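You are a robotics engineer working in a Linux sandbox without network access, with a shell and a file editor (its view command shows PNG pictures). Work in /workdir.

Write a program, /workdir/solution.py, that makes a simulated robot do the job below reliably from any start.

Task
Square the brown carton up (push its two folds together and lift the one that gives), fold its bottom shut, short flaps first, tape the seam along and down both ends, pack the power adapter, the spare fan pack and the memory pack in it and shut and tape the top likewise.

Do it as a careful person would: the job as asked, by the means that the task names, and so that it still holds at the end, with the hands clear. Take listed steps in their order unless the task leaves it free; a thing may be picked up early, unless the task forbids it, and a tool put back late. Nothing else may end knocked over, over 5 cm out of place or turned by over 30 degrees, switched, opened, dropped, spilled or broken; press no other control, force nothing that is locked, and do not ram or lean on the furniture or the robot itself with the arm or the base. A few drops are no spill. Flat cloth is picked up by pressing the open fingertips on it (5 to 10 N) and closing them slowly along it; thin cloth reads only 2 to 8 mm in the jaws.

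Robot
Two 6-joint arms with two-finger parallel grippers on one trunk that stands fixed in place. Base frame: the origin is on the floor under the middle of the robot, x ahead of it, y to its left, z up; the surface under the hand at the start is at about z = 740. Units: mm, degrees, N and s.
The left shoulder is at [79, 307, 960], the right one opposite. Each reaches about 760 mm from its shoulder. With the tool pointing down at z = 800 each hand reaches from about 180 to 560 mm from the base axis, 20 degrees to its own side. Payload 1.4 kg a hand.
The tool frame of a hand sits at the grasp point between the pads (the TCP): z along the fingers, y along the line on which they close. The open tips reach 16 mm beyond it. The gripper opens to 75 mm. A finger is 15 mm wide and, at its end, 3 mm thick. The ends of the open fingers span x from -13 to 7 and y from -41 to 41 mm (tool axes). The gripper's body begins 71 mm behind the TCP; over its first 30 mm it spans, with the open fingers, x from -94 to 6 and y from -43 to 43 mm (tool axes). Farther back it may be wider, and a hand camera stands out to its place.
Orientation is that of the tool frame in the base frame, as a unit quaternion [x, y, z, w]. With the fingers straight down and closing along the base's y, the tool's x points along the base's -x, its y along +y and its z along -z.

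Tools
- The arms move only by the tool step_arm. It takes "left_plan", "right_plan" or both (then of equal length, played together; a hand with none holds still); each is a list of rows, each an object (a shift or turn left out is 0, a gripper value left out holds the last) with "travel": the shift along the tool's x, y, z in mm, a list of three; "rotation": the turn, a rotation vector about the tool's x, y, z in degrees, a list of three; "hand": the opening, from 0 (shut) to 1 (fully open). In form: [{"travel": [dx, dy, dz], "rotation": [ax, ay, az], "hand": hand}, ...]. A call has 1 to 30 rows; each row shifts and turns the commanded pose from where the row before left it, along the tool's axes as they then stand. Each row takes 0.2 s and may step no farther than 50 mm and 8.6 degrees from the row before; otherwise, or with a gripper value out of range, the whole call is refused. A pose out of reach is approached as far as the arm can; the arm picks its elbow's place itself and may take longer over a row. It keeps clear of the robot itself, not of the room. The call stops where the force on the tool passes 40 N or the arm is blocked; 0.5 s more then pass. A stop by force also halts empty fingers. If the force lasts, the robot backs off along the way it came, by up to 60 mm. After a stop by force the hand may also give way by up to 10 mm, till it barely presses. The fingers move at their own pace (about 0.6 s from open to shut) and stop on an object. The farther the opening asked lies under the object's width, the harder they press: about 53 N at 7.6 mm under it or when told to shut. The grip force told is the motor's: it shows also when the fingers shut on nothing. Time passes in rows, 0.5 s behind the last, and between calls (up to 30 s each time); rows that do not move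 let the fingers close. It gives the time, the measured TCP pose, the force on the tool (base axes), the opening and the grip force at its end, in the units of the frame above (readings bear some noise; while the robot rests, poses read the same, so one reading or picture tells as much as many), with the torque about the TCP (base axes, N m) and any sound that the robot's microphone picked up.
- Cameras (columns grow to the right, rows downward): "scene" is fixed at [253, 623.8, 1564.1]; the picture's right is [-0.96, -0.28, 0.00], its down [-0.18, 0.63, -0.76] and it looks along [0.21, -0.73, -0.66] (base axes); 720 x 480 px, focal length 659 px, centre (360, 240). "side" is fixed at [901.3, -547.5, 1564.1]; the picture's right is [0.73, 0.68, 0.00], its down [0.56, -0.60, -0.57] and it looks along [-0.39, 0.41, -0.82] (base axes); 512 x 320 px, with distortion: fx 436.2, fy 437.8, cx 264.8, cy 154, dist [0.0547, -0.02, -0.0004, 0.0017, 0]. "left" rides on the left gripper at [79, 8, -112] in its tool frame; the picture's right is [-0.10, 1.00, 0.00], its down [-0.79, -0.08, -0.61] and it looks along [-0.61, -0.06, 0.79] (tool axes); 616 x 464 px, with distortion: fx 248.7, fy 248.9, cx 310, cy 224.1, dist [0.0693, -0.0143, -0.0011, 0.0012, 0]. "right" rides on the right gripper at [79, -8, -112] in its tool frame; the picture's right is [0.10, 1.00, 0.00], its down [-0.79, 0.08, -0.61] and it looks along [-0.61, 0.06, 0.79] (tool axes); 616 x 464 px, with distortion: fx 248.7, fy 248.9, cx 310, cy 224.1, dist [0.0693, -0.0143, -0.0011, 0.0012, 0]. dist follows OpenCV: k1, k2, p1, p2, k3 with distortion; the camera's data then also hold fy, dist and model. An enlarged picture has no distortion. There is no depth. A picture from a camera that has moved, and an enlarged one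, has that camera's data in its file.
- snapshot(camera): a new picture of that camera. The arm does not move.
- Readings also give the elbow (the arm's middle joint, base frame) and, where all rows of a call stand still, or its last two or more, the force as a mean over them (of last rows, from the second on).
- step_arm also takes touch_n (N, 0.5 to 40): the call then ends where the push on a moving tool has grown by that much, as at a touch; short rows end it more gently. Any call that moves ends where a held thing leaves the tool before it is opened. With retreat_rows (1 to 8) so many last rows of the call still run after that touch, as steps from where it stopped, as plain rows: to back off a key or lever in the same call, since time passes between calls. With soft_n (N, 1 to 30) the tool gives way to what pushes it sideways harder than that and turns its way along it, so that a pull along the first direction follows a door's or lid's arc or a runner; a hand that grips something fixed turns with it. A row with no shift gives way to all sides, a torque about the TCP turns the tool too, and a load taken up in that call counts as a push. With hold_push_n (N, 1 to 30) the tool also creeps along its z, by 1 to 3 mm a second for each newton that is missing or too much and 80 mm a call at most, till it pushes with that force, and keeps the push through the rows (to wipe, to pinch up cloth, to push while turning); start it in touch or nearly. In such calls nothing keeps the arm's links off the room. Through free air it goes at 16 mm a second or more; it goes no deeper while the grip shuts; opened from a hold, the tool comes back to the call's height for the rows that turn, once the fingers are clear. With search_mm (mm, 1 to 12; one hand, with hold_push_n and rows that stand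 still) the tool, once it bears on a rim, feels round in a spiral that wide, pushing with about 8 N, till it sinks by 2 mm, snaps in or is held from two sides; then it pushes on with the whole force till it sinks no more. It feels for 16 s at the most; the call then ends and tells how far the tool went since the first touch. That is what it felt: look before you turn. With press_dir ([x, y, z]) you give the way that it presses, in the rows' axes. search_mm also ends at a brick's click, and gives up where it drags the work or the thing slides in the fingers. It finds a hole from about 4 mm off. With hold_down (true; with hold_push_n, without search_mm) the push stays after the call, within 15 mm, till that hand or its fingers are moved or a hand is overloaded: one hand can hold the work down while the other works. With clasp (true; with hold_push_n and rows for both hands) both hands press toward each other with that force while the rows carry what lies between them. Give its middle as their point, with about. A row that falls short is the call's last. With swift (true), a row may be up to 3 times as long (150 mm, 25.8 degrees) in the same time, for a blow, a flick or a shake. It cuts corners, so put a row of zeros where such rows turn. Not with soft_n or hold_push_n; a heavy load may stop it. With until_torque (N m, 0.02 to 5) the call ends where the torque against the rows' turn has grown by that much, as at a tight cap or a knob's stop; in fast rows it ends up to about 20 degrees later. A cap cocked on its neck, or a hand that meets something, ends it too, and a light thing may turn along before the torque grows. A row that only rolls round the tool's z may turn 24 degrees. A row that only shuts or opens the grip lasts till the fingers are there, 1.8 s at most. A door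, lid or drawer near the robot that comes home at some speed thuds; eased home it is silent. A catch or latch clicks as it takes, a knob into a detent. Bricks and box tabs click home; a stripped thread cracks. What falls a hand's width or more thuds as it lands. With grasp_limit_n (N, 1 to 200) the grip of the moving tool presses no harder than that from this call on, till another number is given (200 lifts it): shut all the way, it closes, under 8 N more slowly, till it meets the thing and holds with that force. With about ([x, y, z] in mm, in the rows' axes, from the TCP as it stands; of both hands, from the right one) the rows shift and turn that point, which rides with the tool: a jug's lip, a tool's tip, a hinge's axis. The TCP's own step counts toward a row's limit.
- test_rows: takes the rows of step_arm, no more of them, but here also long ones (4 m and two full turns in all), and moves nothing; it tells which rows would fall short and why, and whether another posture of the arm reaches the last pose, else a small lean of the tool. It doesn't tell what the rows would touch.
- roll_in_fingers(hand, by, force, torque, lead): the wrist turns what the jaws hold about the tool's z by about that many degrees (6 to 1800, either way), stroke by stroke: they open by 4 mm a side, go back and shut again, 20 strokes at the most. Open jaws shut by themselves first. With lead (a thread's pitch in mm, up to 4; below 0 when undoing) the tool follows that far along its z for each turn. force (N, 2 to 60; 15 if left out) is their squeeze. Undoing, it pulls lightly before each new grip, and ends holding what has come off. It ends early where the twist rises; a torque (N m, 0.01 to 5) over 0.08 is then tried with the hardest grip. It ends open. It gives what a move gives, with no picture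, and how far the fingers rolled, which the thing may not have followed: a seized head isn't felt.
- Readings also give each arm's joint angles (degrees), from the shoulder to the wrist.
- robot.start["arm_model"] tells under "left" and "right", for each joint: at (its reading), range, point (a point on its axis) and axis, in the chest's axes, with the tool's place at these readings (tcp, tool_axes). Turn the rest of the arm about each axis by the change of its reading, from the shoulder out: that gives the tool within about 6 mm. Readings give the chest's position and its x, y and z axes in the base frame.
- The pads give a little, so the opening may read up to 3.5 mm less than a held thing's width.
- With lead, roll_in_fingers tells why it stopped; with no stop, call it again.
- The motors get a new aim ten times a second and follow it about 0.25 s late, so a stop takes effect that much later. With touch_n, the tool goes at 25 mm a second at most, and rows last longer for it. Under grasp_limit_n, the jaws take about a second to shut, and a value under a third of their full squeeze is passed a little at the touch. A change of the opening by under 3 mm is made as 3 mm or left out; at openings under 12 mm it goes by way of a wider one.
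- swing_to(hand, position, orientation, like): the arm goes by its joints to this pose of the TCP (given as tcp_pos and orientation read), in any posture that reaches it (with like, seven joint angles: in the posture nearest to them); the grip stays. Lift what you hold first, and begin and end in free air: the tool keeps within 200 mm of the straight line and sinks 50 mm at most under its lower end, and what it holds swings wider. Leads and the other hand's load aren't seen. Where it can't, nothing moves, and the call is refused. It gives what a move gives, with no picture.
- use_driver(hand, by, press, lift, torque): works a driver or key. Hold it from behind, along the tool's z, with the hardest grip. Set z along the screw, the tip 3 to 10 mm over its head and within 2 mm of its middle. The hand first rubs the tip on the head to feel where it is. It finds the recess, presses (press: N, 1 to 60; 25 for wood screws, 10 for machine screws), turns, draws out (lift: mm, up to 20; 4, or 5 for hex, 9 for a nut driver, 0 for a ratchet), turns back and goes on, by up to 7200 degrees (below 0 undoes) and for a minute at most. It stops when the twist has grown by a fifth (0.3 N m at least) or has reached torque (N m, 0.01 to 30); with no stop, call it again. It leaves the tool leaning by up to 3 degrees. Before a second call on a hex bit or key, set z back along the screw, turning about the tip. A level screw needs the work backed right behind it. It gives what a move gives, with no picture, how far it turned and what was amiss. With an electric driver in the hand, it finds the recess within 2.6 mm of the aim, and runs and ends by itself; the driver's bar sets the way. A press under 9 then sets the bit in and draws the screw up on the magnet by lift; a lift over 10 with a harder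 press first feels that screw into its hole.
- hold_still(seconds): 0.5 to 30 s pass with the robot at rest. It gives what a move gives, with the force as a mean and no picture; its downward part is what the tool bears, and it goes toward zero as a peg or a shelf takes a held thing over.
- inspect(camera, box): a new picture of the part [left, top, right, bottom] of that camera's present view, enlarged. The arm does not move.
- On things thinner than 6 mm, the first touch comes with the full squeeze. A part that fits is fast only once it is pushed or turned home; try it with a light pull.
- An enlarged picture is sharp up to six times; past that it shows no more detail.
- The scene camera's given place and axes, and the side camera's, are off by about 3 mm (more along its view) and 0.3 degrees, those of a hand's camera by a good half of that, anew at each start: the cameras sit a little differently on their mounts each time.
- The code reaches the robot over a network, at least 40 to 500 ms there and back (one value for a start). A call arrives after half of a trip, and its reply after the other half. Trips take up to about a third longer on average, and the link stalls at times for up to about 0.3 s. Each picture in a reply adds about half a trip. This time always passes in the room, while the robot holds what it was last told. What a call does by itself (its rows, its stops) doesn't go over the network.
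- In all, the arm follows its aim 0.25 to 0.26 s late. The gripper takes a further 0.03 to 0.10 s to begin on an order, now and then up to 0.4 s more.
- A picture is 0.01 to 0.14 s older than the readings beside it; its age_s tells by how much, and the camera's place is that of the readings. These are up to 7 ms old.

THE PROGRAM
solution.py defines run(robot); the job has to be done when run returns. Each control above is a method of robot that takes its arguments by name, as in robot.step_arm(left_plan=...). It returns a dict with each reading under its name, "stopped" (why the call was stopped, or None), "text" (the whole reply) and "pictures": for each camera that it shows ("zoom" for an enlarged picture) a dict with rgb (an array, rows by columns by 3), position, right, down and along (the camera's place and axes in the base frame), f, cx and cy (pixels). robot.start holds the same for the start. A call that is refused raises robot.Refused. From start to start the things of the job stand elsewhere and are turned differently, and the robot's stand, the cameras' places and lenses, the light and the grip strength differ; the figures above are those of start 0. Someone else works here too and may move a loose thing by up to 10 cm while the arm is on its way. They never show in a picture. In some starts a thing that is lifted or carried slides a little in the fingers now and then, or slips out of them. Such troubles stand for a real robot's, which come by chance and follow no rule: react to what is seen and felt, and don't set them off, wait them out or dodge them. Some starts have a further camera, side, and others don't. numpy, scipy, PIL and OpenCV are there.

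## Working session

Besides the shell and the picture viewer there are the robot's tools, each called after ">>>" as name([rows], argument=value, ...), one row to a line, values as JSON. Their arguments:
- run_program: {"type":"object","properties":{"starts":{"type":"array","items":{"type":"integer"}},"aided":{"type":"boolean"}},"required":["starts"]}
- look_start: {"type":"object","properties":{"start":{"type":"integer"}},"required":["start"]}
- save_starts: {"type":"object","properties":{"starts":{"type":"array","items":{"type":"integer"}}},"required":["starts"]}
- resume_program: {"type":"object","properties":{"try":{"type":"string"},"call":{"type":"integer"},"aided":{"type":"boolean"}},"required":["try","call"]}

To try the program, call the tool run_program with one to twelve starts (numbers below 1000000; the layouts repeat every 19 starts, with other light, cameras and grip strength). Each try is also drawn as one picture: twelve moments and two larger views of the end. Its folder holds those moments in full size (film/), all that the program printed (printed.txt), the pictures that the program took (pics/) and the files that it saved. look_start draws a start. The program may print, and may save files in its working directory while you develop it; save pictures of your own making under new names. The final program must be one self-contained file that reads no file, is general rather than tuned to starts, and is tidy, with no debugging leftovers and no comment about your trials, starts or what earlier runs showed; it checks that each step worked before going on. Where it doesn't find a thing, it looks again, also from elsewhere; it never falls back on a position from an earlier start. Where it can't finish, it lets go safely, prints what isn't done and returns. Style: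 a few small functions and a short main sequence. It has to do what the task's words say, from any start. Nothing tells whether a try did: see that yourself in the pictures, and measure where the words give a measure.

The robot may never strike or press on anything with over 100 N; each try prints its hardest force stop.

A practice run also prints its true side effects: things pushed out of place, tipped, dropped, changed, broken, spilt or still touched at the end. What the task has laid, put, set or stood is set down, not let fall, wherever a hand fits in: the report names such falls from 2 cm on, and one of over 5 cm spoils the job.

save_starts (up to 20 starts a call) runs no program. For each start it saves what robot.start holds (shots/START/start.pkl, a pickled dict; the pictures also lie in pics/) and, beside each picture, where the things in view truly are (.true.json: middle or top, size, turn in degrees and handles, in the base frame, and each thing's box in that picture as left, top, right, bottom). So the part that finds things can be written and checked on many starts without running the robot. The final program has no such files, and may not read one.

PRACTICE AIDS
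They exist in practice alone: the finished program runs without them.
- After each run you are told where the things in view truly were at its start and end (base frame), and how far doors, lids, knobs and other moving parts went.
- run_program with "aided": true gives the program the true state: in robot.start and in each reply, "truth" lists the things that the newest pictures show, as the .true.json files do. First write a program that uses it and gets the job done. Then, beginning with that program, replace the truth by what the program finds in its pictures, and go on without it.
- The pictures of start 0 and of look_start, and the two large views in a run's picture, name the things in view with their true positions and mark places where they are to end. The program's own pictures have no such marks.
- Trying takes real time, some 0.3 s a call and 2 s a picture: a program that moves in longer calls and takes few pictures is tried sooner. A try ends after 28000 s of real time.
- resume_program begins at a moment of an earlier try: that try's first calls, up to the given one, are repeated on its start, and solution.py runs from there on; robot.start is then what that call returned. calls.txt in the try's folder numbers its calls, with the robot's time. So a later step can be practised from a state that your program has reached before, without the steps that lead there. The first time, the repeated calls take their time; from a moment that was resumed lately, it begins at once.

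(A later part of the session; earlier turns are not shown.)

```bash
cd /workdir && cat src/h_pack.py src/i_tape.py src/j_main.py
```

```text
# ---------------------------------------------------------------- carrying things, and packing

SLANTS = ((0, 0), (0, 10), (0, -10), (0.5, -16), (-0.5, 16), (0.6, -24), (-0.6, 24))
BERTHS = {'power adapter': (37, 0, 20), 'fan pack': (-29, 0, -20), 'memory pack': (-22, 26, -12)}


def room_at(arm, thing, T, more=(), width=None):
    """What the joints and the open hand have to spare at these poses by a thing, and above them. Below 0 it won't do."""
    q, above = arm.joints(T), arm.joints(raised(T, 60))
    (board, half), *boxes = arm.cell.obstacles(but=[thing])
    gap = arm.clearance(q, width or (55 if roll_of(thing.place) else 75), [(raised(board, -10), half), *boxes, *more])
    return np.minimum(np.minimum(joint_margin(q), joint_margin(above)) - 4, gap - 2)


def take(arm, thing, choose_hold, width, thickness, force, away=raised):
    """Grip a thing that lies on the board, by the hold that choose_hold() gives, and lift it a little."""
    approach(thing, width, lambda: {arm: away(thing.place @ choose_hold(), 60)})
    hold = choose_hold()
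    T = thing.place @ hold
    arm.move(away(T, 38), step=15)
    arm.move(T, step=8)
    arm.stay(8, 0, grasp_limit_n=force)
    if not -5 < arm.width - thickness < 4 + 25 * math.hypot(hold[0, 1], hold[2, 1]):
        arm.stay(4, width)
        arm.move(away(T, 60), step=12)
        raise Trouble(f'the {thing.name} is not gripped')
    arm.source = thing.place
    arm.carry(thing, hold)
    arm.move(raised(T, 15), step=6, turn=4)


def let_go(arm, width):
    T = arm.aim
    arm.held.expect(np.r_[4, 4, 1, 0.4, 0.4, 3], (arm.place @ inv(arm.hold), arm.held.values))
    arm.carry(None)
    arm.move(T, step=15, turn=5)
    arm.stay(5, width)


def put(arm, place, width, away=raised):
    """Lay what a hand holds on the board."""
    thing, T = arm.held, place @ arm.hold
    arm.move(raised(T, 15), step=15, turn=4)
    arm.move(raised(T, -1), step=5)
    let_go(arm, width)
    thing.place = lying_at(thing, *thing.place[:2, 3], heading(thing.place))
    arm.move(away(T, 60), step=15)


def put_back(arm):
    """Lay what a hand holds where it came from. If it has slid in the jaws, the reach may ask for a turn or a nearer place."""
    places = np.array([nudged(arm.source, np.r_[x, 0, 0, 0, 0, turn]) for x in (0, -50) for turn in (0, 20, -20, 45, -45, 90, -90)])
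    spare = joint_margin(arm.joints(np.array([places, raised(places, 60)]) @ arm.hold)).min(0)
    place = places[np.minimum(spare, 2).argmax()]
    arm.go(raised(place @ arm.hold, 60))
    put(arm, place, min(arm.width + 30, 75))


def size_of(pack, roll=0):
    return np.abs(rot(X, roll) @ (2 * pack.skin().max(0)))


def roll_of(place):
    """0 for a pack that lies flat, 90 for one that stands on its side."""
    return 90 * round(angle(place[2, 1], place[2, 2]) / 90)


def pack_holds(pack, leans=(42, 45), slants=((0, 0),), roll=0):
    """Holds across a pack, with the fingers leaning along it. For more reach they may be tilted across it and swung aside."""
    length, width, height = size_of(pack, roll)
    deep = 24 if roll else height
    return np.array([pose(R=rot(X, -roll)) @ pose((0, 0, max((width / 2 + 14) * abs(sin(tilt * deep)) - 3, 0)), rot(Z, end + swing) @ rot(X, tilt * deep))
                     @ pose((length / 2 - 28 if swing else 40 - length / 2, 0, height / 2 - deep + 5 + 16 * cos(a)), aim((-sin(a), 0, -cos(a)), X))
                     for tilt, swing in slants for a in leans for end in (0, 180)])


def shifting_holds(arm, pack):
    """The plainest holds by which a hand can take a pack where it lies."""
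    holds = pack_holds(pack, (8, 16, 0, 24, -8, 32, -16, 40, -24, 46), SLANTS, roll_of(pack.place))
    room = room_at(arm, pack, pack.place @ holds)
    return holds[room > np.clip(room.max() - 2, -3, 0)][:16]


def best_hold(arm, pack, holds, *places):
    """The first of the holds that leaves most to spare at all these places."""
    room = np.min([room_at(arm, pack, place @ holds) for place in places], 0) if len(holds) else [-1]
    if max(room) < -3:
        raise Trouble(f'the {pack.name} lies where it cannot be gripped')
    return holds[np.argmax(np.minimum(room, 6))]


def packable(pack, place):
    """Whether the left hand can take a pack from there as it must go into the carton."""
    carton = box_around(station(pack.cell), CORNERS * (120, 90, 121))
    return roll_of(place) == 0 and room_at(pack.cell.left, pack, place @ pack_holds(pack), [carton]).max() > 3


def in_the_way(pack, places):
    """How far a pack at these places would reach in where the carton is to be opened, or to be stood and turned over."""
    cell, carton = pack.cell, pack.cell.carton
    zones = [box_around(station(cell), block((-135, -115, -400), (135, 150, 0)))]
    if carton.lies:
        zones.append(box_around(under(carton), block((-125, -330, -200), (125, 165, 200))))
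    rim = np.vstack([pack.skin(), pack.skin() * (0, 1, 1)])
    return -np.min([box_gap(apply(places, rim), zone).min(-1) for zone in zones], 0)


def room_round(thing, places):
    """How far a thing at these places would be from the other things and from the board's edge."""
    corners = apply(places, np.vstack([thing.skin() * (a, 1, 1) for a in (1, 0.4, 0)]))
    gaps = np.min([box_gap(corners, box).min(-1) for box in thing.cell.obstacles(but=[thing])[1:]], 0)
    return np.where(thing.cell.on_board(corners, -12).all(-1), gaps, -1)


def parking(arm, pack, holds):
    """The best free place to which a hand can shift a pack by one of these holds, to be packed from there; or None."""
    cell, here = pack.cell, pack.place
    x, y, turn = (a.ravel() for a in np.meshgrid(np.arange(-150, 151, 25), np.arange(60, 411, 25), np.arange(-90, 91, 15)))
    places = lying_at(pack, x + cell.board.place[0, 3], y + cell.board.place[1, 3], heading(here) + turn)
    gaps, spare = room_round(pack, places), joint_margin(cell.left.joints(places[:, None] @ pack_holds(pack))).max(1)
    cost = np.linalg.norm(places[:, :2, 3] - here[:2, 3], axis=1) + np.abs(turn) + 6 * np.maximum(45 - gaps, 0)
    cost += 6 * np.maximum(45 - spare, 0) + 30 * np.maximum(in_the_way(pack, places) + 12, 0) * (arm is cell.left)
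    allowed = (gaps > 15) & (joint_margin(arm.joints(places[:, None] @ holds)) > 8).any(1)
    best = [k for k in sorted(np.flatnonzero(allowed), key=cost.__getitem__)[:150] if room_at(arm, pack, places[k] @ holds).max() > 3]
    return places[min(best, key=lambda k: cost[k] + 250 * (not packable(pack, places[k])))] if best else None


def park(pack):
    """Shift a pack to a better place, if a hand can, and look where it lies then. One on its side is let go aslant, to sink down flat."""
    cell, roll = pack.cell, roll_of(pack.place)
    width, flat = size_of(pack, roll)[1], lying_at(pack, 0, 0)
    for arm, tilt in itertools.product((cell.left, cell.right), (roll - 48, roll + 48) if roll else (0,)):
        if arm is cell.right:
            rest(cell.left)
        holds, aslant = shifting_holds(arm, pack), inv(flat) @ lying_at(pack, 0, 0, 0, rot(X, tilt))
        place = parking(arm, pack, aslant @ holds)
        if place is not None:
            take(arm, pack, lambda: best_hold(arm, pack, holds, pack.place, place @ aslant), width + 25, width, 18)
            arm.move(raised(pack.place @ arm.hold, 48), step=20)
            arm.go(raised(place @ aslant @ arm.hold, 48))
            put(arm, place @ aslant, width + 25, backed if roll else raised)
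            break
    rest(cell.right)
    find(cell.left, pack, 280)


def make_room(cell):
    """Shift the packs that lie in the carton's way, or so that they could not be packed from there."""
    for pack in cell.packs * 3:
        if pack.fallen:
            find(cell.left, pack, 280)
        if in_the_way(pack, pack.place) > 0 or not packable(pack, pack.place):
            park(pack)
    if max(in_the_way(pack, pack.place) for pack in cell.packs) > 25:
        raise Trouble("a pack lies in the carton's way")


def stow(cell, pack):
    """Lay a pack in the open carton, well away from the left flap. The hand goes in aslant, with its camera."""
    arm, carton = cell.left, cell.carton
    (length, width, height), (side, floor, tilt) = size_of(pack), BERTHS[pack.name]
    take(arm, pack, lambda: best_hold(arm, pack, pack_holds(pack), pack.place), width + 25, width, 18)
    berth = pose((length / 2 - 101, side, floor - 41 + (height * cos(tilt) + width * abs(sin(tilt))) / 2), rot(X, tilt))
    inside = berth @ pack_holds(pack, [45])[0]
    way = [pose((x, y, z), inside[:3, :3]) for x, y, z in ((40, side / 2, 165), (-25, side / 2, 142), (-59, side / 2, 110), (-59, side, floor + 15))]
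    arm.move(raised(arm.aim, 40), step=15)
    approach(carton, None, lambda: {arm: carton.place @ way[0]})
    arm.move(*[carton.place @ T for T in way[1:]], step=12)
    arm.move(carton.place @ inside, step=6)
    let_go(arm, width + 12)
    arm.move(*[carton.place @ T for T in way[::-1]], step=12)


def lies_inside(pack):
    """Whether a look down into the carton shows the pack's colour there, and not just card in the shade."""
    cell = pack.cell
    spots = np.stack(np.meshgrid(np.arange(-106, 107, 4), np.arange(-72, 73, 4), -15), -1)[:, :, 0]
    for aside in (0, 0.25, -0.25):
        view = find(cell.left, cell.carton, 330, cell.carton.place[:3, :3] @ (-abs(aside), aside, -1), 2 * SURE)
        cell.single_out(view, pack)
        pixels = view.project(apply(cell.carton.place, spots))
        colours = sample(view.rgb, pixels).reshape(-1, 3)
        unlike_card = np.ptp(np.log((colours + 8) / (commonest(colours) + 8)), axis=1) > 0.2
        area = 16 * (unlike_card & (sample(pack.colours(view)[1] * view.inside, pixels).ravel() > 0.3)).sum()
        log('INSIDE', pack.name, round(area / np.prod(size_of(pack)[:2]), 2))
        if area > 0.2 * np.prod(size_of(pack)[:2]):
            return True
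    return False


def pack_in(cell, name):
    pack, = (pack for pack in cell.packs if pack.name == name)
    for _ in range(4):
        if box_gap(pack.place[:3, 3], cell.carton.box()) < 10 and lies_inside(pack):
            cell.packs.remove(pack)
            return
        recentre(cell)
        find(cell.left, pack, 280)
        for _ in range(3):
            if not packable(pack, pack.place):
                park(pack)
        stow(cell, pack)
    raise Trouble(f'the {name} does not end up in the carton')


# ---------------------------------------------------------------- taping

def gun_holds(leans, side):
    return np.array([tip_at((-50, -17.5, -14), aim((sin(a), 0, -cos(a)), side * X)) for a in leans])


WORKING_HOLD = gun_holds([18], 1)
TURNING_HOLDS = np.vstack([gun_holds((25, 15, 33, 40), -1), gun_holds((18, 5, 30), 1)])
ROLLS = np.arange(0, 360, 10)
LAYING_TILTS = [rot(Y, min(21 * sin(roll), 0)) @ rot(X, roll) for roll in (0, -12, 12, -25, 25, -40, 40, -55, -90, -100, 180)]


def rolled_holds(rolls):
    """Holds all round the gun's handle."""
    holds = np.vstack([gun_holds(range(-50, 61, 10), side) for side in (1, -1)])
    return np.vstack([pose((0, -17.5, 0), rot(X, roll)) @ pose((-8, 17.5, 6)) @ holds for roll in rolls])


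def laying(cell, holds):
    """Which of these holds, the earlier the better, can lay the gun on the board with its hub most nearly upward, and where."""
    arm, gun, home = cell.right, cell.gun, cell.gun_home
    x, y, turn = (a.ravel() for a in np.meshgrid((-100, -60, -20), (0, 50, 100), range(-180, 180, 20)))
    for tilt in LAYING_TILTS:
        places = lying_at(gun, home[0, 3] + x, home[1, 3] + y, heading(home) + turn, tilt)
        T = places[:, None] @ holds
        room = np.minimum(joint_margin(arm.joints(np.array([T, backed(T, 60)]))).min(0) - 4, room_round(gun, places)[:, None] - 15)
        if (room > 0).any():
            room[room > 0] = np.minimum(room[room > 0], room_at(arm, gun, T[room > 0], cell.obstacles()[:1], 58))
        if (room > 0).any():
            score = np.minimum(room, 10) - 1000 * (room <= 0) - (np.abs(turn) + 2 * x - y)[:, None] / 20 - np.arange(len(holds)) / 5
            k, best = np.unravel_index(score.argmax(), score.shape)
            return best, places[k]
    raise Trouble('the tape gun lies where it cannot be gripped')


def right_gun(cell):
    """Take the fallen gun by its handle and roll it toward its proper side. Let go aslant, it sinks down on that side.

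    The jaws may meet the handle askew: they turn it till its nearest faces lie between them."""
    arm, gun, grips, seats = cell.right, cell.gun, rolled_holds(ROLLS), rolled_holds(90 * np.round(ROLLS / 90))
    ground = box_around(np.eye(4), block((0, -2000, 0), (2000, 2000, apply(gun.place, np.vstack(gun.parts()))[:, 2].min() - 3)))
    T = gun.place @ grips
    room = np.minimum(room_at(arm, gun, T, [ground, box_around(gun.place, gun.parts()[0])], 58), joint_margin(arm.joints(backed(T, 60))) - 4)
    order = np.argsort(rows_between(grips, seats, 100, 4) - np.minimum(room, 10))
    order = order[room[order] > np.clip(room.max() - 5, -4, 2)][:150]
    best, place = laying(cell, seats[order])
    take(arm, gun, lambda: grips[order[best]], 58, 23, 200, backed)
    arm.carry(gun, seats[order[best]])
    arm.move(raised(arm.aim, 45), step=12)
    arm.go(raised(place @ arm.hold, 50))
    put(arm, place, 70, backed)
    gun.fall(place)


def shift_gun(cell, place):
    """Lay the gun in another place, or as far toward it as the wrist can turn it at one go, or else wherever the hand can."""
    arm, gun = cell.right, cell.gun
    for share in (1, 0.7, 0.4):
        goal = between(gun.place, place, share)
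        if np.minimum(room_at(arm, gun, gun.place @ TURNING_HOLDS), room_at(arm, gun, goal @ TURNING_HOLDS)).max() > 2:
            take(arm, gun, lambda: best_hold(arm, gun, TURNING_HOLDS, gun.place, goal), 55, 23, 200)
            put(arm, goal, 55)
            return
    right_gun(cell)


def handy_place(cell):
    """The nearest place for the gun from which the right hand can take it in the hold for taping."""
    arm, gun, here = cell.right, cell.gun, cell.gun.place
    x, y, turn = (a.ravel() for a in np.meshgrid(np.arange(-120, 31, 15), np.arange(-40, 61, 20), np.arange(0, 91, 6)))
    places = flat_pose(here[0, 3] + x, here[1, 3] + y, here[2, 3], heading(here) + turn)
    skin = apply(places, gun.skin())
    gaps = np.min([box_gap(skin, box).min(-1) for box in cell.obstacles(but=[gun])[1:]], 0)
    room = np.minimum(room_at(arm, gun, places @ WORKING_HOLD[0]), np.max([room_at(arm, gun, places @ hold) for hold in TURNING_HOLDS], 0))
    cost = np.hypot(x, y) + turn + 15 * np.maximum(10 - room, 0) + 5 * np.maximum(60 - gaps, 0) + 500 * ~cell.on_board(places[:, :3, 3], 70)
    return places[cost.argmin()]


def take_gun(cell):
    arm, gun = cell.right, cell.gun
    if gun.fallen:
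        return_gun(cell)
    find(arm, gun, 300)
    if cell.gun_home is None:
        cell.gun_home = gun.place
    if room_at(arm, gun, gun.place @ WORKING_HOLD).max() < 2:
        shift_gun(cell, handy_place(cell))
        find(arm, gun, 300)
    take(arm, gun, lambda: best_hold(arm, gun, WORKING_HOLD, gun.place), 55, 23, 200)
    arm.move(raised(arm.aim, 45), step=12)


def roller_at(arm, point, nose, force=(0, 0, 0)):
    """The aim with which the gun's roller pushes at a point of the carton's frame, with the gun's nose down by an angle."""
    C, R = arm.cell.carton.place, rot(Z, 180) @ rot(Y, nose) @ rot(X, 90)
    return arm.pushing(C @ pose(point - R @ ROLLER, R) @ arm.hold, C[:3, :3] @ force, apply(inv(arm.hold), ROLLER))


def hold_long_flaps(cell):
    """The left fingers straddle the seam near its end and press both long flaps shut. The gun waits by the other end."""
    arm, R = cell.left, aim((-1, 0, -1.2), -Z)
    approach(cell.carton, 72, lambda: {arm: at(arm, R, (70, 0, 145)), cell.right: roller_at(cell.right, (-170, 0, 27 if cell.carton.floored else 5), 96)})
    if not check_hold(cell.right):
        cell.gun.fallen = True
        raise Trouble('the tape gun has slid in the jaws')
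    arm.move(at(arm, R, (68, 0, 95)), at(arm, R, (68, 0, 70), (0, 0, -4)), step=10)
    arm.move(*[at(arm, R, (68, 0, 52), (0, 0, -5))] * 3, step=6, width=42)
    arm.hold_down(16)
    if not 41 < tip_height(arm) < 59:
        raise Trouble('the long flaps do not shut')


def flattest_nose(arm):
    """The gun goes down the left end as nearly level as the robot's pole lets the wrist behind it."""
    for nose in range(24, 37, 2):
        middles, radii = arm.balls(arm.joints(roller_at(arm, (133, 0, 30), nose)))
        if (box_gap(middles, box_around(np.eye(4), POLE)) - radii).min() > 12:
            break
    return nose


def lay_tape(cell):
    """Roll the tape up the right end, along the seam and down the left end, and cut it there.

    Once the tape sticks, the gun cannot leave before the cut, so it goes on after a stop."""
    left, right, aside = cell.left, cell.right, 0.0
    low, flat = -3 if cell.carton.floored else -18, flattest_nose(right)

    def roll(*legs):
        nonlocal aside
        for x, z, nose, push, press in legs:
            try:
                right.move(roller_at(right, (x, aside, z), nose, (push, 0, -press)), step=5, turn=3)
            except Trouble:
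                if right.held is None:
                    raise
            off = apply(inv(cell.carton.place) @ right.place @ inv(right.hold), ROLLER)[1]
            aside = np.clip(aside - 0.6 * off, -12, 12)
    roll((-150, low, 96, 0, 0), (-136, low, 96, 0, 0), (-123, low, 96, 4, 0), (-123, 18, 96, 5, 0), (-123, 43, 96, 5, 0), (-125, 50, 96, 0, 0),
         (-122, 66, 88, 0, 0), (-104, 66, 80, 0, 0), (-102, 58, 76, 0, 5), (-80, 58, 71, 1, 8), (-55, 58, 66, 1, 8))
    R = aim((-0.62, 0.7, -0.35), -Z)
    left.lift_off(at(left, aim((-1, 0, -1.2), -Z), (100, -20, 90)))
    left.move(at(left, R, (80, -90, 90)), width=0)
    left.move(at(left, R, (68, -58, 70)), at(left, R, (68, -56, 47), (0, 0, -4)), step=10)
    left.hold_down(12)
    roll(*[(x, 58, 60 - x / 10, 1.5, 8) for x in (-25, 5, 35, 65, 95)], (108, 58, 46, 1, 4), (135, 44, 43, 0, 0), (133, 30, 38, 0, 0), (133, 30, flat, 0, 0),
         (122, 30, flat, -4, 0), (122, 10, flat, -4, 0), *[(123, low - 3, nose, -3.5, 0) for nose in (flat, 42, 60)], (160, low, 58, 0, 0))
    left.lift_off(at(left, R, (75, -110, 100)))


def tape_shows(arm):
    """Whether the tape stands out from the card on this hand's half of the seam and down that end."""
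    carton, end, shown = arm.cell.carton, SIDE[arm.name], np.zeros(2, bool)
    spots = np.array([[(end * x, 0, 47.5) for x in (10, 50, 90)], [(end * 113.5, 0, z) for z in (35, 27, 19)]])
    for aside in (0, 0.8, -0.8):
        view = find(arm, carton, 310, carton.place[:3, :3] @ (-1.5 * end, aside, -1), 3 * SURE, (80 * end, 0, 20))
        pixels = np.array([view.project(apply(carton.place, spots + y * Y)) for y in (-42, -9, 9, 42)])
        tints = np.log(sample(view.rgb, pixels) + 8)
        contrast = np.linalg.norm(tints[1] + tints[2] - tints[0] - tints[3], axis=-1) / 2 * sample(view.inside, pixels).min(0)
        log('TAPE', arm.name, ints(100 * contrast.ravel()))
        shown |= np.median(contrast, 1) > 0.13
        if shown.all():
            break
    rest(arm)
    return shown.all() and min(carton.values[3:5]) > 80


def tape(cell):
    left, right, carton = cell.left, cell.right, cell.carton
    for _ in range(3):
        if min(carton.values[3:5]) > 80 and tape_shows(right) and tape_shows(left):
            return
        shut_flaps(cell)
        recentre(cell)
        rest(left)
        take_gun(cell)
        hold_long_flaps(cell)
        expect_flaps(carton, (90, 90, 90, 90))
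        lay_tape(cell)
        rest(left)
        right.move(roller_at(right, (170, 0, 110), 60), step=15, turn=4)
        put_back(right)
        look_at_flaps(cell)
    raise Trouble('the tape does not hold')


def return_gun(cell):
    gun = cell.gun
    for _ in range(7):
        find(cell.right, gun, 300)
        if gun.fallen:
            find(cell.right, gun, 300, (0.7, 0.4, -1))
        if gun.place[2, 2] < 0.98 or not cell.on_board(gun.place[:3, 3], 70):
            right_gun(cell)
        elif gun.offset(cell.gun_home, gun.values) > 25:
            shift_gun(cell, cell.gun_home)
        else:
            gun.fallen = False
            return
    raise Trouble('the tape gun is not back in its place')


# ---------------------------------------------------------------- the job

def draw_back(arm):
    """Set down what a hand holds, and lift the hand clear."""
    above = arm.eased(raised(backed(arm.place, 25), 60), margin=4)
    if arm.pressing:
        arm.lift_off(above)
    elif arm.held is arm.cell.carton:
        set_down(arm, station(arm.cell))
    elif arm.held:
        arm.move(above, step=12)
        put_back(arm)
    else:
        if arm.cell.last[arm.name + '_grip_force'] > 5 and arm.width > 1.5:
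            arm.stay(4, arm.width + 30)
        arm.move(above, step=12)


def withdraw(cell):
    """Bring both hands to rest, empty."""
    for action, arm in itertools.product((draw_back, rest), (cell.left, cell.right)):
        for _ in range(3):
            with contextlib.suppress(Trouble):
                action(arm)
                break


def attempt(cell, step, *arguments, tries=7):
    """Do a step; after trouble draw back, look at the carton and take the step up again. Tells whether it was done."""
    for count in range(tries):
        try:
            if count and step is not survey:
                look_at_flaps(cell)
            step(cell, *arguments)
            return True
        except Trouble as trouble:
            print(f'Trouble: {trouble}.')
            withdraw(cell)
    return False


STEPS = [('find the things', survey), ('make room', make_room), ('square the carton up', set_up),
         ('fold its bottom shut', shut_flaps), ('tape its bottom', tape), ('turn it over', turn_over),
         *[(f'pack the {name}', pack_in, name) for name in BERTHS],
         ('fold its top shut', shut_flaps), ('tape its top', tape)]


def run(robot):
    cell, left_to_do = Cell(robot), list(STEPS)
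    while left_to_do and attempt(cell, *left_to_do[0][1:]):
        left_to_do.pop(0)
    if cell.gun_home is not None and not attempt(cell, return_gun):
        left_to_do.append(('put the tape gun back',))
    withdraw(cell)
    print('Not done: ' + ', '.join(step[0] for step in left_to_do) + '.' if left_to_do else 'The carton is packed and taped.')
```

```bash
cd /workdir && cat src/z_dbg.py dev/x2.py ed.py
```

```text
# ================================================================ DEBUG (not in the final program)
import sys, builtins, glob, pickle, traceback, time
from PIL import Image
np.set_printoptions(precision=1, suppress=True, linewidth=220)
_log = open('log.txt', 'w')
def log(*a):
    builtins.print(*a, file=_log, flush=True)
def print(*a):
    builtins.print(*a); log('PRINT', *a)
NAMES = {'fan pack': 'spare fan pack', 'power adapter': 'power adapter', 'memory pack': 'memory pack', 'tape gun': 'red tape gun', 'board': 'grey work board'}
class Counted:
    def __init__(self, robot, n=0):
        self._r, self.n, self.start, self.Refused = robot, n, robot.start, robot.Refused
    def __getattr__(self, k):
        f = getattr(self._r, k)
        def call(**a):
            self.n += 1
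            r = f(**a)
            x = [l for l in r['text'].split('\n') if l and not l.startswith(('time', 'left_', 'right_', 'chest', 'left j', 'right j', 'taken', 'stops so', 'truth', 'picture', 'scene', 'left:', 'right:'))]
            if x and k == 'step_arm': log('      [%d]' % self.n, ' / '.join(x)[:200])
            return r
        return call
def ints(v): return ','.join('?' if x != x else str(int(round(x))) for x in v)
def truth(cell):
    return {t['name'].replace('brown carton ', ''): t for t in cell.last.get('truth') or []}
def carton_truth(cell):
    T = truth(cell)
    if 'brown carton' not in T: return None
    Zs = [unit(T[k]['axis']) for k in ('left wall', 'right wall', 'back wall') if k in T]
    Xs = [s * unit(T[k]['axis']) for k, s in (('back bottom flap', -1), ('front bottom flap', 1), ('back top flap', 1), ('front top flap', -1)) if k in T]
    ws = [T[k]['now'] for k in ('left wall', 'right wall') if k in T] + [180 - T[k]['now'] for k in ('back wall',) if k in T]
    if not Zs or not Xs: return None
    R = aim(Zs[0], Xs[0]); w = np.mean(ws)
    C = pose(np.array(T['brown carton']['centre']) - 76.7 * R[:, 1] * sin(w) - 75 * R[:, 0] * cos(w), R)
    fl = [T.get(f'{a} {b} flap', {}).get('now', np.nan) for b in ('bottom', 'top') for a in ('left', 'right', 'front', 'back')]
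    if R[2, 2] < -0.5:
        return C @ pose(R=rot(X, 180)), np.array([w - 90] + [fl[k] for k in (4, 5, 7, 6, 0, 1, 3, 2)])
    return C, np.array([90 - w] + fl)
def against_truth(thing):
    cell = thing.cell
    if thing.place is None: return 'unknown'
    if thing is cell.carton:
        t = carton_truth(cell)
        if t is None: return f'at {thing.place[:3, 3]} {thing.values.round()}'
        return f'err {ints(nudge_between(t[0], thing.place)[[0, 1, 2, 5]])} T {ints(t[1][:5])} E {ints(thing.values[:5])}'
    t = truth(cell).get(NAMES[thing.name])
    if t is None: return f'at {thing.place[:3, 3]} y{heading(thing.place):.0f}'
    extra = f" tilt {np.degrees(np.arccos(thing.place[2, 2])):.0f}/{t.get('tilt', 0)} h {ints(apply(thing.place, (-93.5, -18, 0.5)) - t['handles'][0])} g{len(thing.guesses)}" if thing is cell.gun and thing.fallen else ''
    return f"err {ints(thing.place[:3, 3] - t['centre'])} {(heading(thing.place) - t['yaw'] + 45) % 90 - 45:.1f}" + extra
_pics = [0]
def overlay(v, things, text=''):
    im = (v.rgb * (0.6 + 0.4 * v.inside[..., None])).astype(np.uint8).copy()
    for t in things:
        if t.place is None: continue
        parts = [apply(inv(v.place) @ t.place, p) for p in t.parts()]
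        e, s, n = outline(v, parts, t.outlined, 5)
        for p in outline_pixels(v, parts, e, s): cv2.circle(im, (int(round(p[0])), int(round(p[1]))), 1, (255, 0, 255), -1)
    cv2.putText(im, text, (5, im.shape[0] - 8), 0, 0.7, (255, 255, 0), 2)
    return im
def state_of(cell):
    items = {i.name: i for i in [cell.left, cell.right, cell.scene, cell.board, cell.carton, cell.gun] + cell.packs}
    plain = lambda o: {k: v for k, v in o.__dict__.items() if k not in ('cell', 'colours', 'held', 'shape', 'yaws', 'robot', 'arms', 'left', 'right', 'scene', 'board', 'carton', 'gun', 'packs', 'belief')}
    d = dict(items={k: plain(v) for k, v in items.items()}, cell=plain(cell), cov=cell.belief.covariance, spans={k.name: v for k, v in cell.belief.spans.items()},
             held={a.name: a.held and a.held.name for a in cell.arms.values()}, n=cell.robot.n)
    d['cell']['last'] = {k: v for k, v in cell.last.items() if k != 'pictures'}
    return d
def restore(cell, d):
    items = {i.name: i for i in [cell.left, cell.right, cell.scene, cell.board, cell.carton, cell.gun] + cell.packs}
    for k, v in d['items'].items(): items[k].__dict__.update(v)
    cell.__dict__.update(d['cell']); cell.belief.covariance = d['cov']; cell.belief.spans = {items[k]: v for k, v in d['spans'].items()}
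    for k, v in d['held'].items(): cell.arms[k].held = v and items[v]
    cell.robot.n = d['n']; cell.packs = [p for p in cell.packs if p.name in d['items']]
def checkpoint(cell, name):
    pickle.dump(state_of(cell), open(f'cp_{name}.pkl', 'wb')); log('CHECKPOINT', name, cell.robot.n, 't', cell.last['time'])
def begin(robot):
    cell = Cell(Counted(robot)); cell.stage = None
    if robot.start['time'] > 0:
        for f in sorted(glob.glob('/workdir/runs/*/cp_*.pkl'), reverse=True):
            d = pickle.load(open(f, 'rb')); l = d['cell']['last']
            if abs(l['time'] - robot.start['time']) < 3 and all(np.allclose(l[k], robot.start[k], atol=1.5) for k in ('left_tcp_pos', 'right_tcp_pos')):
                restore(cell, d); cell.stage = f.split('cp_')[1][:-4]; log('RESUMED', f); break
        else: raise SystemExit('no checkpoint')
    return cell
def steps(cell, *pairs):
    names = [n for n, _ in pairs]
    try:
        for n, f in pairs[names.index(cell.stage) + 1 if cell.stage else 0:]:
            VERBOSE[0] = n != 'surveyed'; f(cell); checkpoint(cell, n)
    except Exception: log(''.join(l for l in traceback.format_exc().splitlines(True) if l.strip(' ~^\n')))
_see, _update, _prepared = Cell.see, Belief.update, Cell.prepared
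def prepared(self, eye, picture):
    v = _prepared(self, eye, picture); v.picture = picture
    return v
def update(self, view, thing, fit):
    view.fit = fit; _update(self, view, thing, fit)
def see(self, view, thing, *a, **k):
    view.fit = None; before = pickle.dumps(dict(state=state_of(self), picture=view.picture, thing=thing.name, eye=view.eye.name, args=a, options=k))
    ok = _see(self, view, thing, *a, **k); _pics[0] += 1
    log(f'see{_pics[0]} {view.eye.name} {thing.name}', f'{view.fit.share:.2f}/{view.fit.count} d{ok:.1f} {against_truth(thing)}' if ok < 1e9 else 'NO')
    Image.fromarray(overlay(view, [thing], f'{_pics[0]} {thing.name} {ok:.1f}')).save(f's{_pics[0]:03d}.jpg', quality=88)
    if ok > 1e9 or KEEP: open(f's{_pics[0]:03d}.pkl', 'wb').write(before)
    return ok
KEEP = True
Cell.see, Belief.update, Cell.prepared = see, update, prepared
def shot(cell, camera='scene', point=None, half=250):
    r = cell.robot.snapshot(camera=camera); p = r['pictures'][camera]
    if point is not None:
        v = View(cell.scene, p); u, w = v.project(np.array(point, float)); H, W = p['rgb'].shape[:2]
        a = min(half * p['f'] / np.linalg.norm(np.array(point) - p['position']), W / 2); b = a * H / W
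        u, w = np.clip(u, a, W - a), np.clip(w, b, H - b)
        p = cell.robot.inspect(camera=camera, box=[int(u - a), int(w - b), int(u + a), int(w + b)])['pictures']['zoom']
    _pics[0] += 1; Image.fromarray(p['rgb']).save(f's{_pics[0]:03d}.jpg', quality=88); log(f'   shot{_pics[0]}')
VERBOSE = [False]
_play = Cell.play
def play(self, paths, widths, **options):
    try:
        return _play(self, paths, widths, **options)
    finally:
        watch(self, sys._getframe(1).f_code.co_name)
        if VERBOSE[0] and sys._getframe(1).f_code.co_name != 'go':
            t = carton_truth(self); C = t[0] if t else self.carton.place
            o = ''
            for a in paths:
                p = apply(inv(C) @ a.place @ inv(a.hold), ROLLER) if a.held is self.gun else apply(inv(C), a.tip)
                o += f' {a.name[0]} {ints(p)} F{ints(C[:3, :3].T @ a.force)}' + (f' w{a.width:.0f}' if a.width > 1 else '')
            log(f'[{self.robot.n}]' + o, '|', '' if t is None else f'{ints(C[:3, 3])} y{heading(C):.0f} t{np.degrees(np.arccos(min(1, np.abs(C[2, :3]).max()))):.0f} ' + ints(t[1][:5]))
Cell.play = play
_was = {}
def watch(cell, how):
    for name, t in truth(cell).items():
        if name in NAMES.values() or name == 'brown carton':
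            p, held = np.array(t['centre']), any(a.held and NAMES.get(a.held.name, 'brown carton') == name for a in cell.arms.values())
            if name in _was and not held and not _was[name][1] and np.linalg.norm(p - _was[name][0]) > 20 and (name != 'brown carton' or how == 'go' == _was[name][2] ):
                log('MOVED', name, ints(_was[name][0]), '->', ints(p), 'in', how, 'call', _was[name][3], cell.robot.n)
            _was[name] = p, held, how, cell.robot.n
    for a in cell.arms.values():
        if a.held: _was.pop(NAMES.get(a.held.name, 'brown carton'), None)
_check_hold = check_hold
def check_hold(arm):
    h = arm.hold; r = _check_hold(arm); d = h @ inv(arm.hold); log('HOLD', arm.held.name, ints(d[:3, 3]), ints(rotvec(d[:3, :3]))); return r
_Trouble_init = Trouble.__init__
def _ti(self, *a):
    _Trouble_init(self, *a); log('TROUBLE', a[0][:110], '<', ' '.join(f.name for f in traceback.extract_stack()[::-1][1:9] if f.name not in ('play', 'move', 'attempt', 'run', '<lambda>'))[:90])
Trouble.__init__ = _ti

def doing(cell, step, *a):
    if not attempt(cell, step, *a): raise RuntimeError('gave up')
    log('STATE', against_truth(cell.carton))
LABELS = 'surveyed room standing shut taped turned pack1 pack2 packed shut2 taped2'.split()
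def run(robot):
    steps(begin(robot), *[(n, lambda c, s=s: doing(c, *s[1:])) for n, s in zip(LABELS, STEPS)], ('home', lambda c: doing(c, return_gun)), ('end', withdraw))
def sub(f, a, b):
    f = '/workdir/src/' + f if '/' not in f else f
    s = open(f).read(); assert s.count(a) == 1, (f, a[:60], s.count(a)); open(f, 'w').write(s.replace(a, b))
def func(f, name, text, indent=''):
    """Replace a whole def."""
    import re
    f = '/workdir/src/' + f
    L = open(f).read().split('\n')
    i = [k for k, l in enumerate(L) if l.startswith(f'{indent}def {name}(')]; assert len(i) == 1, (name, i); i = i[0]
    j = i + 1
    while j < len(L) and (L[j] == '' or L[j].startswith(indent + ' ')): j += 1
    while L[j - 1] == '': j -= 1
    L[i:j] = text.strip('\n').split('\n') if text.strip() else []
    open(f, 'w').write(re.sub(r'\n{4,}', '\n\n\n', '\n'.join(L)))
```

```bash
cd /workdir && ls runs | tail -14 && awk '/CHECKPOINT taped /{p=1} p' runs/096_start111/log.txt | cut -c1-170 | head -70; cat dev/t37.py
```

```text
092_start105
092_start106
092_start111
093_start0
094_start0
095_start102
096_start105
096_start107
096_start108
096_start109
096_start110
096_start111
096_start112
096_start113
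CHECKPOINT taped 286 t 600.5
see86 left carton 0.92/144 d1.9 err 2,-3,0,0 T 2,95,90,90,90 E 2,90,90,90,90
see87 scene carton 1.00/35 d5.1 err 3,0,0,0 T 2,95,90,90,90 E 2,90,90,90,90
see88 left carton NO
see89 right carton 1.00/153 d1.5 err 1,0,0,0 T 2,95,90,90,90 E 2,90,90,90,90
[295] l 113,45,-21 F8,-1,1 r -113,47,-19 F-8,1,-1 | 515,-73,836 y110 t3 2,92,90,90,90
[296] l 145,108,-20 F0,-1,0 r -148,108,-11 F0,-1,0 | 510,-73,826 y109 t0 2,92,90,90,90
see90 left carton 0.82/102 d4.6 err 1,-2,0,0 T 2,92,90,90,90 E -2,0,0,2,1
see91 left carton 0.96/128 d2.2 err 2,-2,0,0 T 2,92,90,90,90 E -2,-1,1,1,1
see92 scene carton NO
see93 left carton 0.99/177 d6.0 err 1,1,0,0 T 2,92,90,90,90 E -2,-1,2,1,1
[306] l 2,79,-84 F1,0,-1 w60 | 510,-73,826 y109 t0 2,92,90,90,90
[307] l 3,86,-88 F1,2,0 w3 | 511,-73,829 y110 t3 2,92,90,90,90
[308] l 2,85,-90 F0,2,1 w3 | 509,-72,831 y110 t6 2,92,90,90,90
[309] l 2,-81,107 F2,1,-1 w3 | 479,-73,827 y133 t5 -2,0,0,1,-2
see94 left carton 1.00/97 d5.8 err 6,-2,20,-1 T -2,0,0,1,-2 E -2,-1,2,1,0
HOLD carton 0,-3,0 -2,0,-1
[311] l 1,-80,107 F2,1,-2 w3 | 479,-77,803 y134 t4 -2,0,0,1,-1
[312] l 1,-80,106 F1,1,2 w3 | 489,-86,797 y134 t1 -2,0,0,1,0
[313] l 1,-79,98 F-1,0,0 w40 | 489,-85,795 y134 t0 -2,0,0,1,0
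[314] l 47,-78,156 F-3,-1,0 w40 | 489,-85,795 y134 t0 -2,0,0,1,0
see95 left carton 0.86/116 d3.1 err 31,15,31,0 T -2,0,0,1,0 E 7,3,2,1,1
see96 scene carton NO
see97 left carton 0.73/121 d8.0 err 40,22,34,1 T -2,0,0,1,0 E 6,4,2,2,2
[320] l -15,70,110 F1,1,0 w60 | 506,-65,795 y131 t0 -2,0,0,1,0
[321] l -10,77,118 F-1,2,1 w12 | 512,-64,796 y133 t1 -2,0,0,1,0
[322] l -9,77,127 F1,0,0 | 514,-63,795 y134 t0 -2,0,0,1,0
[323] l -9,75,128 F1,0,0 w60 | 514,-63,795 y134 t0 -2,0,0,1,0
[324] l 35,144,111 F-3,1,-1 w60 | 514,-63,795 y134 t0 -2,0,0,1,0
TROUBLE the flap is not gripped < stand_up turn_over doing steps <module>
PRINT Trouble: the flap is not gripped.
[325] l 54,156,170 F0,-2,-3 w60 | 514,-63,795 y134 t0 -2,0,0,1,0
[326] r -88,395,262 F0,0,-1 | 514,-63,795 y134 t0 -2,0,0,1,0
see98 left carton NO
see99 left carton NO
see100 scene carton NO
see101 left carton 0.72/104 d2.9 err 33,24,33,0 T -2,0,0,1,0 E 6,4,0,2,1
see102 left carton NO
see103 scene carton NO
see104 left carton NO
see105 left carton 0.74/98 d2.7 err 32,23,33,1 T -2,0,0,1,0 E 6,4,1,2,0
see106 left carton 0.77/120 d2.6 err 34,22,32,2 T -2,0,0,1,0 E 6,4,1,2,0
see107 scene carton NO
see108 left carton 0.76/123 d7.0 err 37,23,33,1 T -2,0,0,1,0 E 6,4,1,2,0
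[352] l -12,69,111 F1,0,0 w60 | 528,-43,795 y130 t0 -2,0,0,1,0
[353] l -8,77,122 F-2,1,-2 w5 | 535,-41,795 y132 t0 -2,0,0,2,0
[354] l -8,75,126 F0,0,0 | 535,-41,795 y132 t0 -2,0,0,1,0
[355] l -9,73,139 F1,0,0 w60 | 535,-41,795 y132 t0 -2,0,0,0,0
[356] l 37,144,108 F-2,1,0 w60 | 535,-41,795 y132 t0 -2,0,0,0,0
TROUBLE the flap is not gripped < stand_up turn_over doing steps <module>
PRINT Trouble: the flap is not gripped.
[357] l 56,158,170 F-1,1,-1 w60 | 535,-41,795 y132 t0 -2,0,0,0,0
[358] r -100,421,263 F0,0,-1 | 535,-41,795 y132 t0 -2,0,0,0,0
see109 left carton 0.72/115 d2.2 err 34,24,33,1 T -2,0,0,0,0 E 6,4,-1,2,0
see110 left carton 0.70/89 d3.6 err 34,26,33,0 T -2,0,0,0,0 E 6,4,-1,2,0
see111 left carton 0.76/105 d2.5 err 35,21,33,2 T -2,0,0,0,0 E 6,4,-1,1,0
see112 scene carton NO
see113 left carton 0.79/141 d6.0 err 39,24,33,1 T -2,0,0,0,0 E 6,4,-1,1,0
[374] l -4,70,112 F1,0,0 w60 | 554,-24,795 y131 t0 -2,0,0,0,0
[375] l 2,77,122 F0,1,-1 w7 | 562,-22,795 y133 t0 -2,0,0,2,0
[376] l 1,77,126 F0,0,-1 | 563,-22,795 y133 t0 -2,0,0,1,0
[377] l 1,75,127 F0,1,0 w60 | 563,-22,795 y133 t0 -2,0,0,1,0
[378] l 50,143,111 F0,0,1 w60 | 563,-22,795 y133 t0 -2,0,0,1,0
TROUBLE the flap is not gripped < stand_up turn_over doing steps <module>
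PRINT Trouble: the flap is not gripped.
[379] l 69,156,172 F-1,0,0 w60 | 563,-22,795 y133 t0 -2,0,0,1,0
[380] r -87,458,264 F0,1,-2 | 563,-22,795 y133 t0 -2,0,0,1,0
see114 left carton NO
see115 left carton NO
see116 scene carton NO
import sys; args=sys.argv[1:]; sys.argv=['x']
exec(open('/workdir/dev/replay.py').read().split("if __name__")[0])
ims=[]
for f in args:
    d=load('/workdir/runs/'+f); st=d['state']; c=Cell(Counted(type('R',(),dict(start=st['cell']['last'],Refused=None)))); restore(c,st)
    eye={'scene':c.scene,**c.arms}[d['eye']]; v=c.prepared(eye,d['picture']); C=c.carton; c.single_out(v,C)
    for g in [(C.place,C.values)]+C.guesses:
        fit=c.belief.fit(v,C,*g); print('   ','lie' if abs(g[0][2,2])<.5 else 'std',ints(g[0][:3,3]),'->',ints(nudged(g[0],fit.change)[:3,3]),ints(fit.change[3:]),ints(g[1]),f'{fit.share:.2f}/{fit.count} {fit.share**3*fit.count:.0f}')
        C.place,C.values=g; C.correct(fit.change); print(against_truth(C))
        ims.append(cv2.resize(overlay(v,[C])[:300,130:530],None,fx=2,fy=2))
save(np.hstack(ims[:3]))
```

```bash
cd /workdir && cat dev/replay.py; OMP_NUM_THREADS=1 python3 dev/t37.py 096_start111/s095.pkl
```

```text
"""replay.py RUN n1 n2 ...: redo logged looks offline"""
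import sys,os
exec(open('/workdir/dev/lib.py').read())
os.chdir('/tmp'); _ov=overlay
src=open('/workdir/src/z_dbg.py').read(); exec(src[:src.index('_see, _update')]); print=builtins.print
def replay(f,verbose=True):
    d=load(f); st=d['state']; c=Cell(Counted(type('R',(),dict(start=st['cell']['last'],Refused=None)))); restore(c,st)
    t={i.name:i for i in [c.board,c.carton,c.gun]+c.packs}[d['thing']]; eye=c.scene if d['eye']=='scene' else c.arms[d['eye']]
    v=c.prepared(eye,d['picture']); fits=[]; F=Belief.fit
    def fit(self,view,thing,place,values):
        r=F(self,view,thing,place,values); fits.append((r,(place,values))); return r
    Belief.fit=fit; r=c.see(v,t,*d['args'],**d['options']); Belief.fit=F
    if verbose: print(f[-8:-4],t.name,[(round(a.share,2),a.count) for a,_ in fits],round(r,1),against_truth(t))
    if r>1e9 and fits:
        a,p=max(fits,key=lambda p:p[0].share*p[0].count); t.place,t.values=p; t.correct(a.change)
    return c,v,t,r
if __name__=='__main__':
    ims=[]
    for n in sys.argv[2:]:
        c,v,t,r=replay(glob.glob(f'/workdir/runs/{sys.argv[1]}*/s{int(n):03d}.pkl')[0])
        ims+=[overlay(v,[t],n),np.uint8(255*t.colours(v)[0]*(0.5+0.5*v.free))[...,None].repeat(3,2)]
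    sheet(ims,4 if len(ims)>2 else 2,0.75 if len(ims)>2 else 1.2)
    std 486,-83,795 -> 487,-91,794 0,0,-2,-5,1,-2,2,-1,0,0,0,-1 0,-1,2,1,0,90,90,90,90 0.74/100 41
err -1,-6,-1,-3 T -2,0,0,1,0 E -5,1,0,2,0
    lie 486,-83,826 -> 519,-70,827 0,0,1,7,5,0,0,1,0,0,1,0 0,-1,2,1,0,90,90,90,90 0.88/120 82
err 31,15,32,0 T -2,0,0,1,0 E 7,4,2,1,2
```

View /workdir/v/a.png

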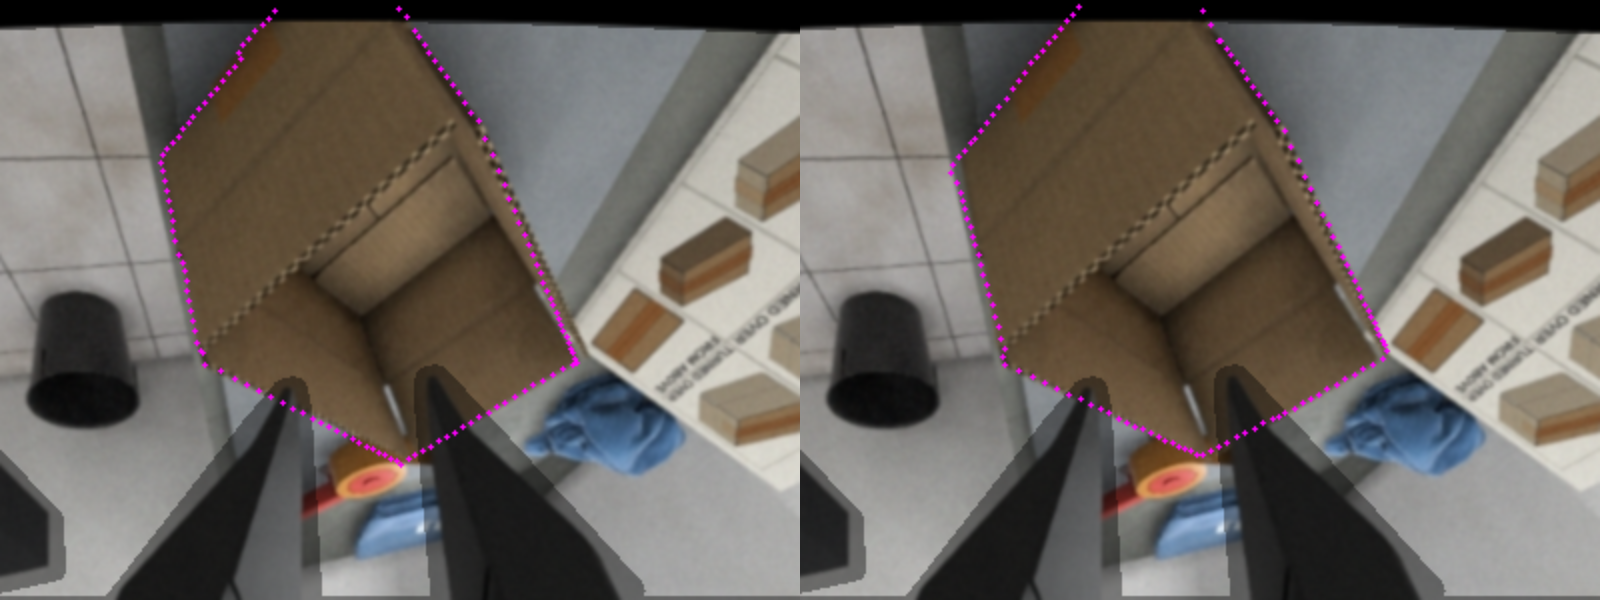

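```bash
cd /workdir && cat dev/lib.py; ls -d runs/* | wc -l; for d in runs/08[0-9]* runs/09*; do echo -n "$(basename $d):$(ls $d/*.pkl 2>/dev/null| wc -l) "; done; df -h /workdir | tail -1
```

```text
import glob
for _f in sorted(glob.glob('/workdir/src/[a-x]_*.py')): exec(compile(open(_f).read(),_f,'exec'))
import pickle,json,time
from PIL import Image
np.set_printoptions(precision=1, suppress=True, linewidth=220)
def load(f):
    f=glob.glob(f)[0] if '*' in f else f
    return pickle.load(open(f,'rb'))
def save(im,f='/workdir/v/a.png'): Image.fromarray(np.asarray(im).astype(np.uint8)).save(f)
def sheet(ims,cols=3,scale=1,f='/workdir/v/a.png'):
    ims=[cv2.resize(i,(int(616*scale),int(464*scale)),interpolation=cv2.INTER_AREA) for i in ims]
    ims+=[0*ims[0]]*(-len(ims)%cols); save(np.vstack([np.hstack(ims[k:k+cols]) for k in range(0,len(ims),cols)]),f)
def things(s):
    d={}
    for k in (s%19,s%19+19):
        for f in glob.glob(f'/workdir/shots/{k}/pics/*.true.json'):
            for t in json.load(open(f))['things']: d.setdefault(t['name'],t)
    return d
class Fake:
    def __init__(s,start): s.start=start
def overlay(v,things,text=''):
    im=(v.rgb*(0.55+0.45*v.inside[...,None])).astype(np.uint8).copy()
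    for t in things:
        if t.place is None: continue
        parts=[apply(inv(v.place)@t.place,p) for p in t.parts()]
        e,s,n=outline(v,parts,3)
        for p in outline_pixels(v,parts,e,s): im[int(round(p[1])),int(round(p[0]))]=(255,0,255)
    cv2.putText(im,text,(5,im.shape[0]-8),0,0.7,(255,255,0),2)
    return im
FLAT_R=np.array([[0,0,-1.],[1,0,0],[0,-1,0]])
164
080_start10:0 081_start40:67 081_start44:150 081_start47:96 081_start48:152 081_start49:166 081_start54:158 082_start44:78 083_start54:50 084_start44:248 085_start44:248 086_start13:169 086_start40:157 086_start41:160 086_start45:169 086_start47:46 086_start8:164 087_start47:24 088_start47:0 089_start47:116 089_start57:175 089_start58:192 089_start61:152 089_start62:181 089_start69:209 090_start47:109 090_start71:157 090_start72:172 090_start73:204 090_start74:540 090_start75:162 091_start47:170 091_start73:172 091_start74:153 091_start75:173 091_start76:178 091_start77:173 092_start100:200 092_start101:175 092_start102:571 092_start103:156 092_start104:190 092_start105:354 092_start106:179 092_start111:158 093_start0:0 094_start0:0 095_start102:46 096_start105:140 096_start107:172 096_start108:143 096_start109:149 096_start110:145 096_start111:147 096_start112:134 096_start113:138 /dev/vda        252G   19G   63G  24% /
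```

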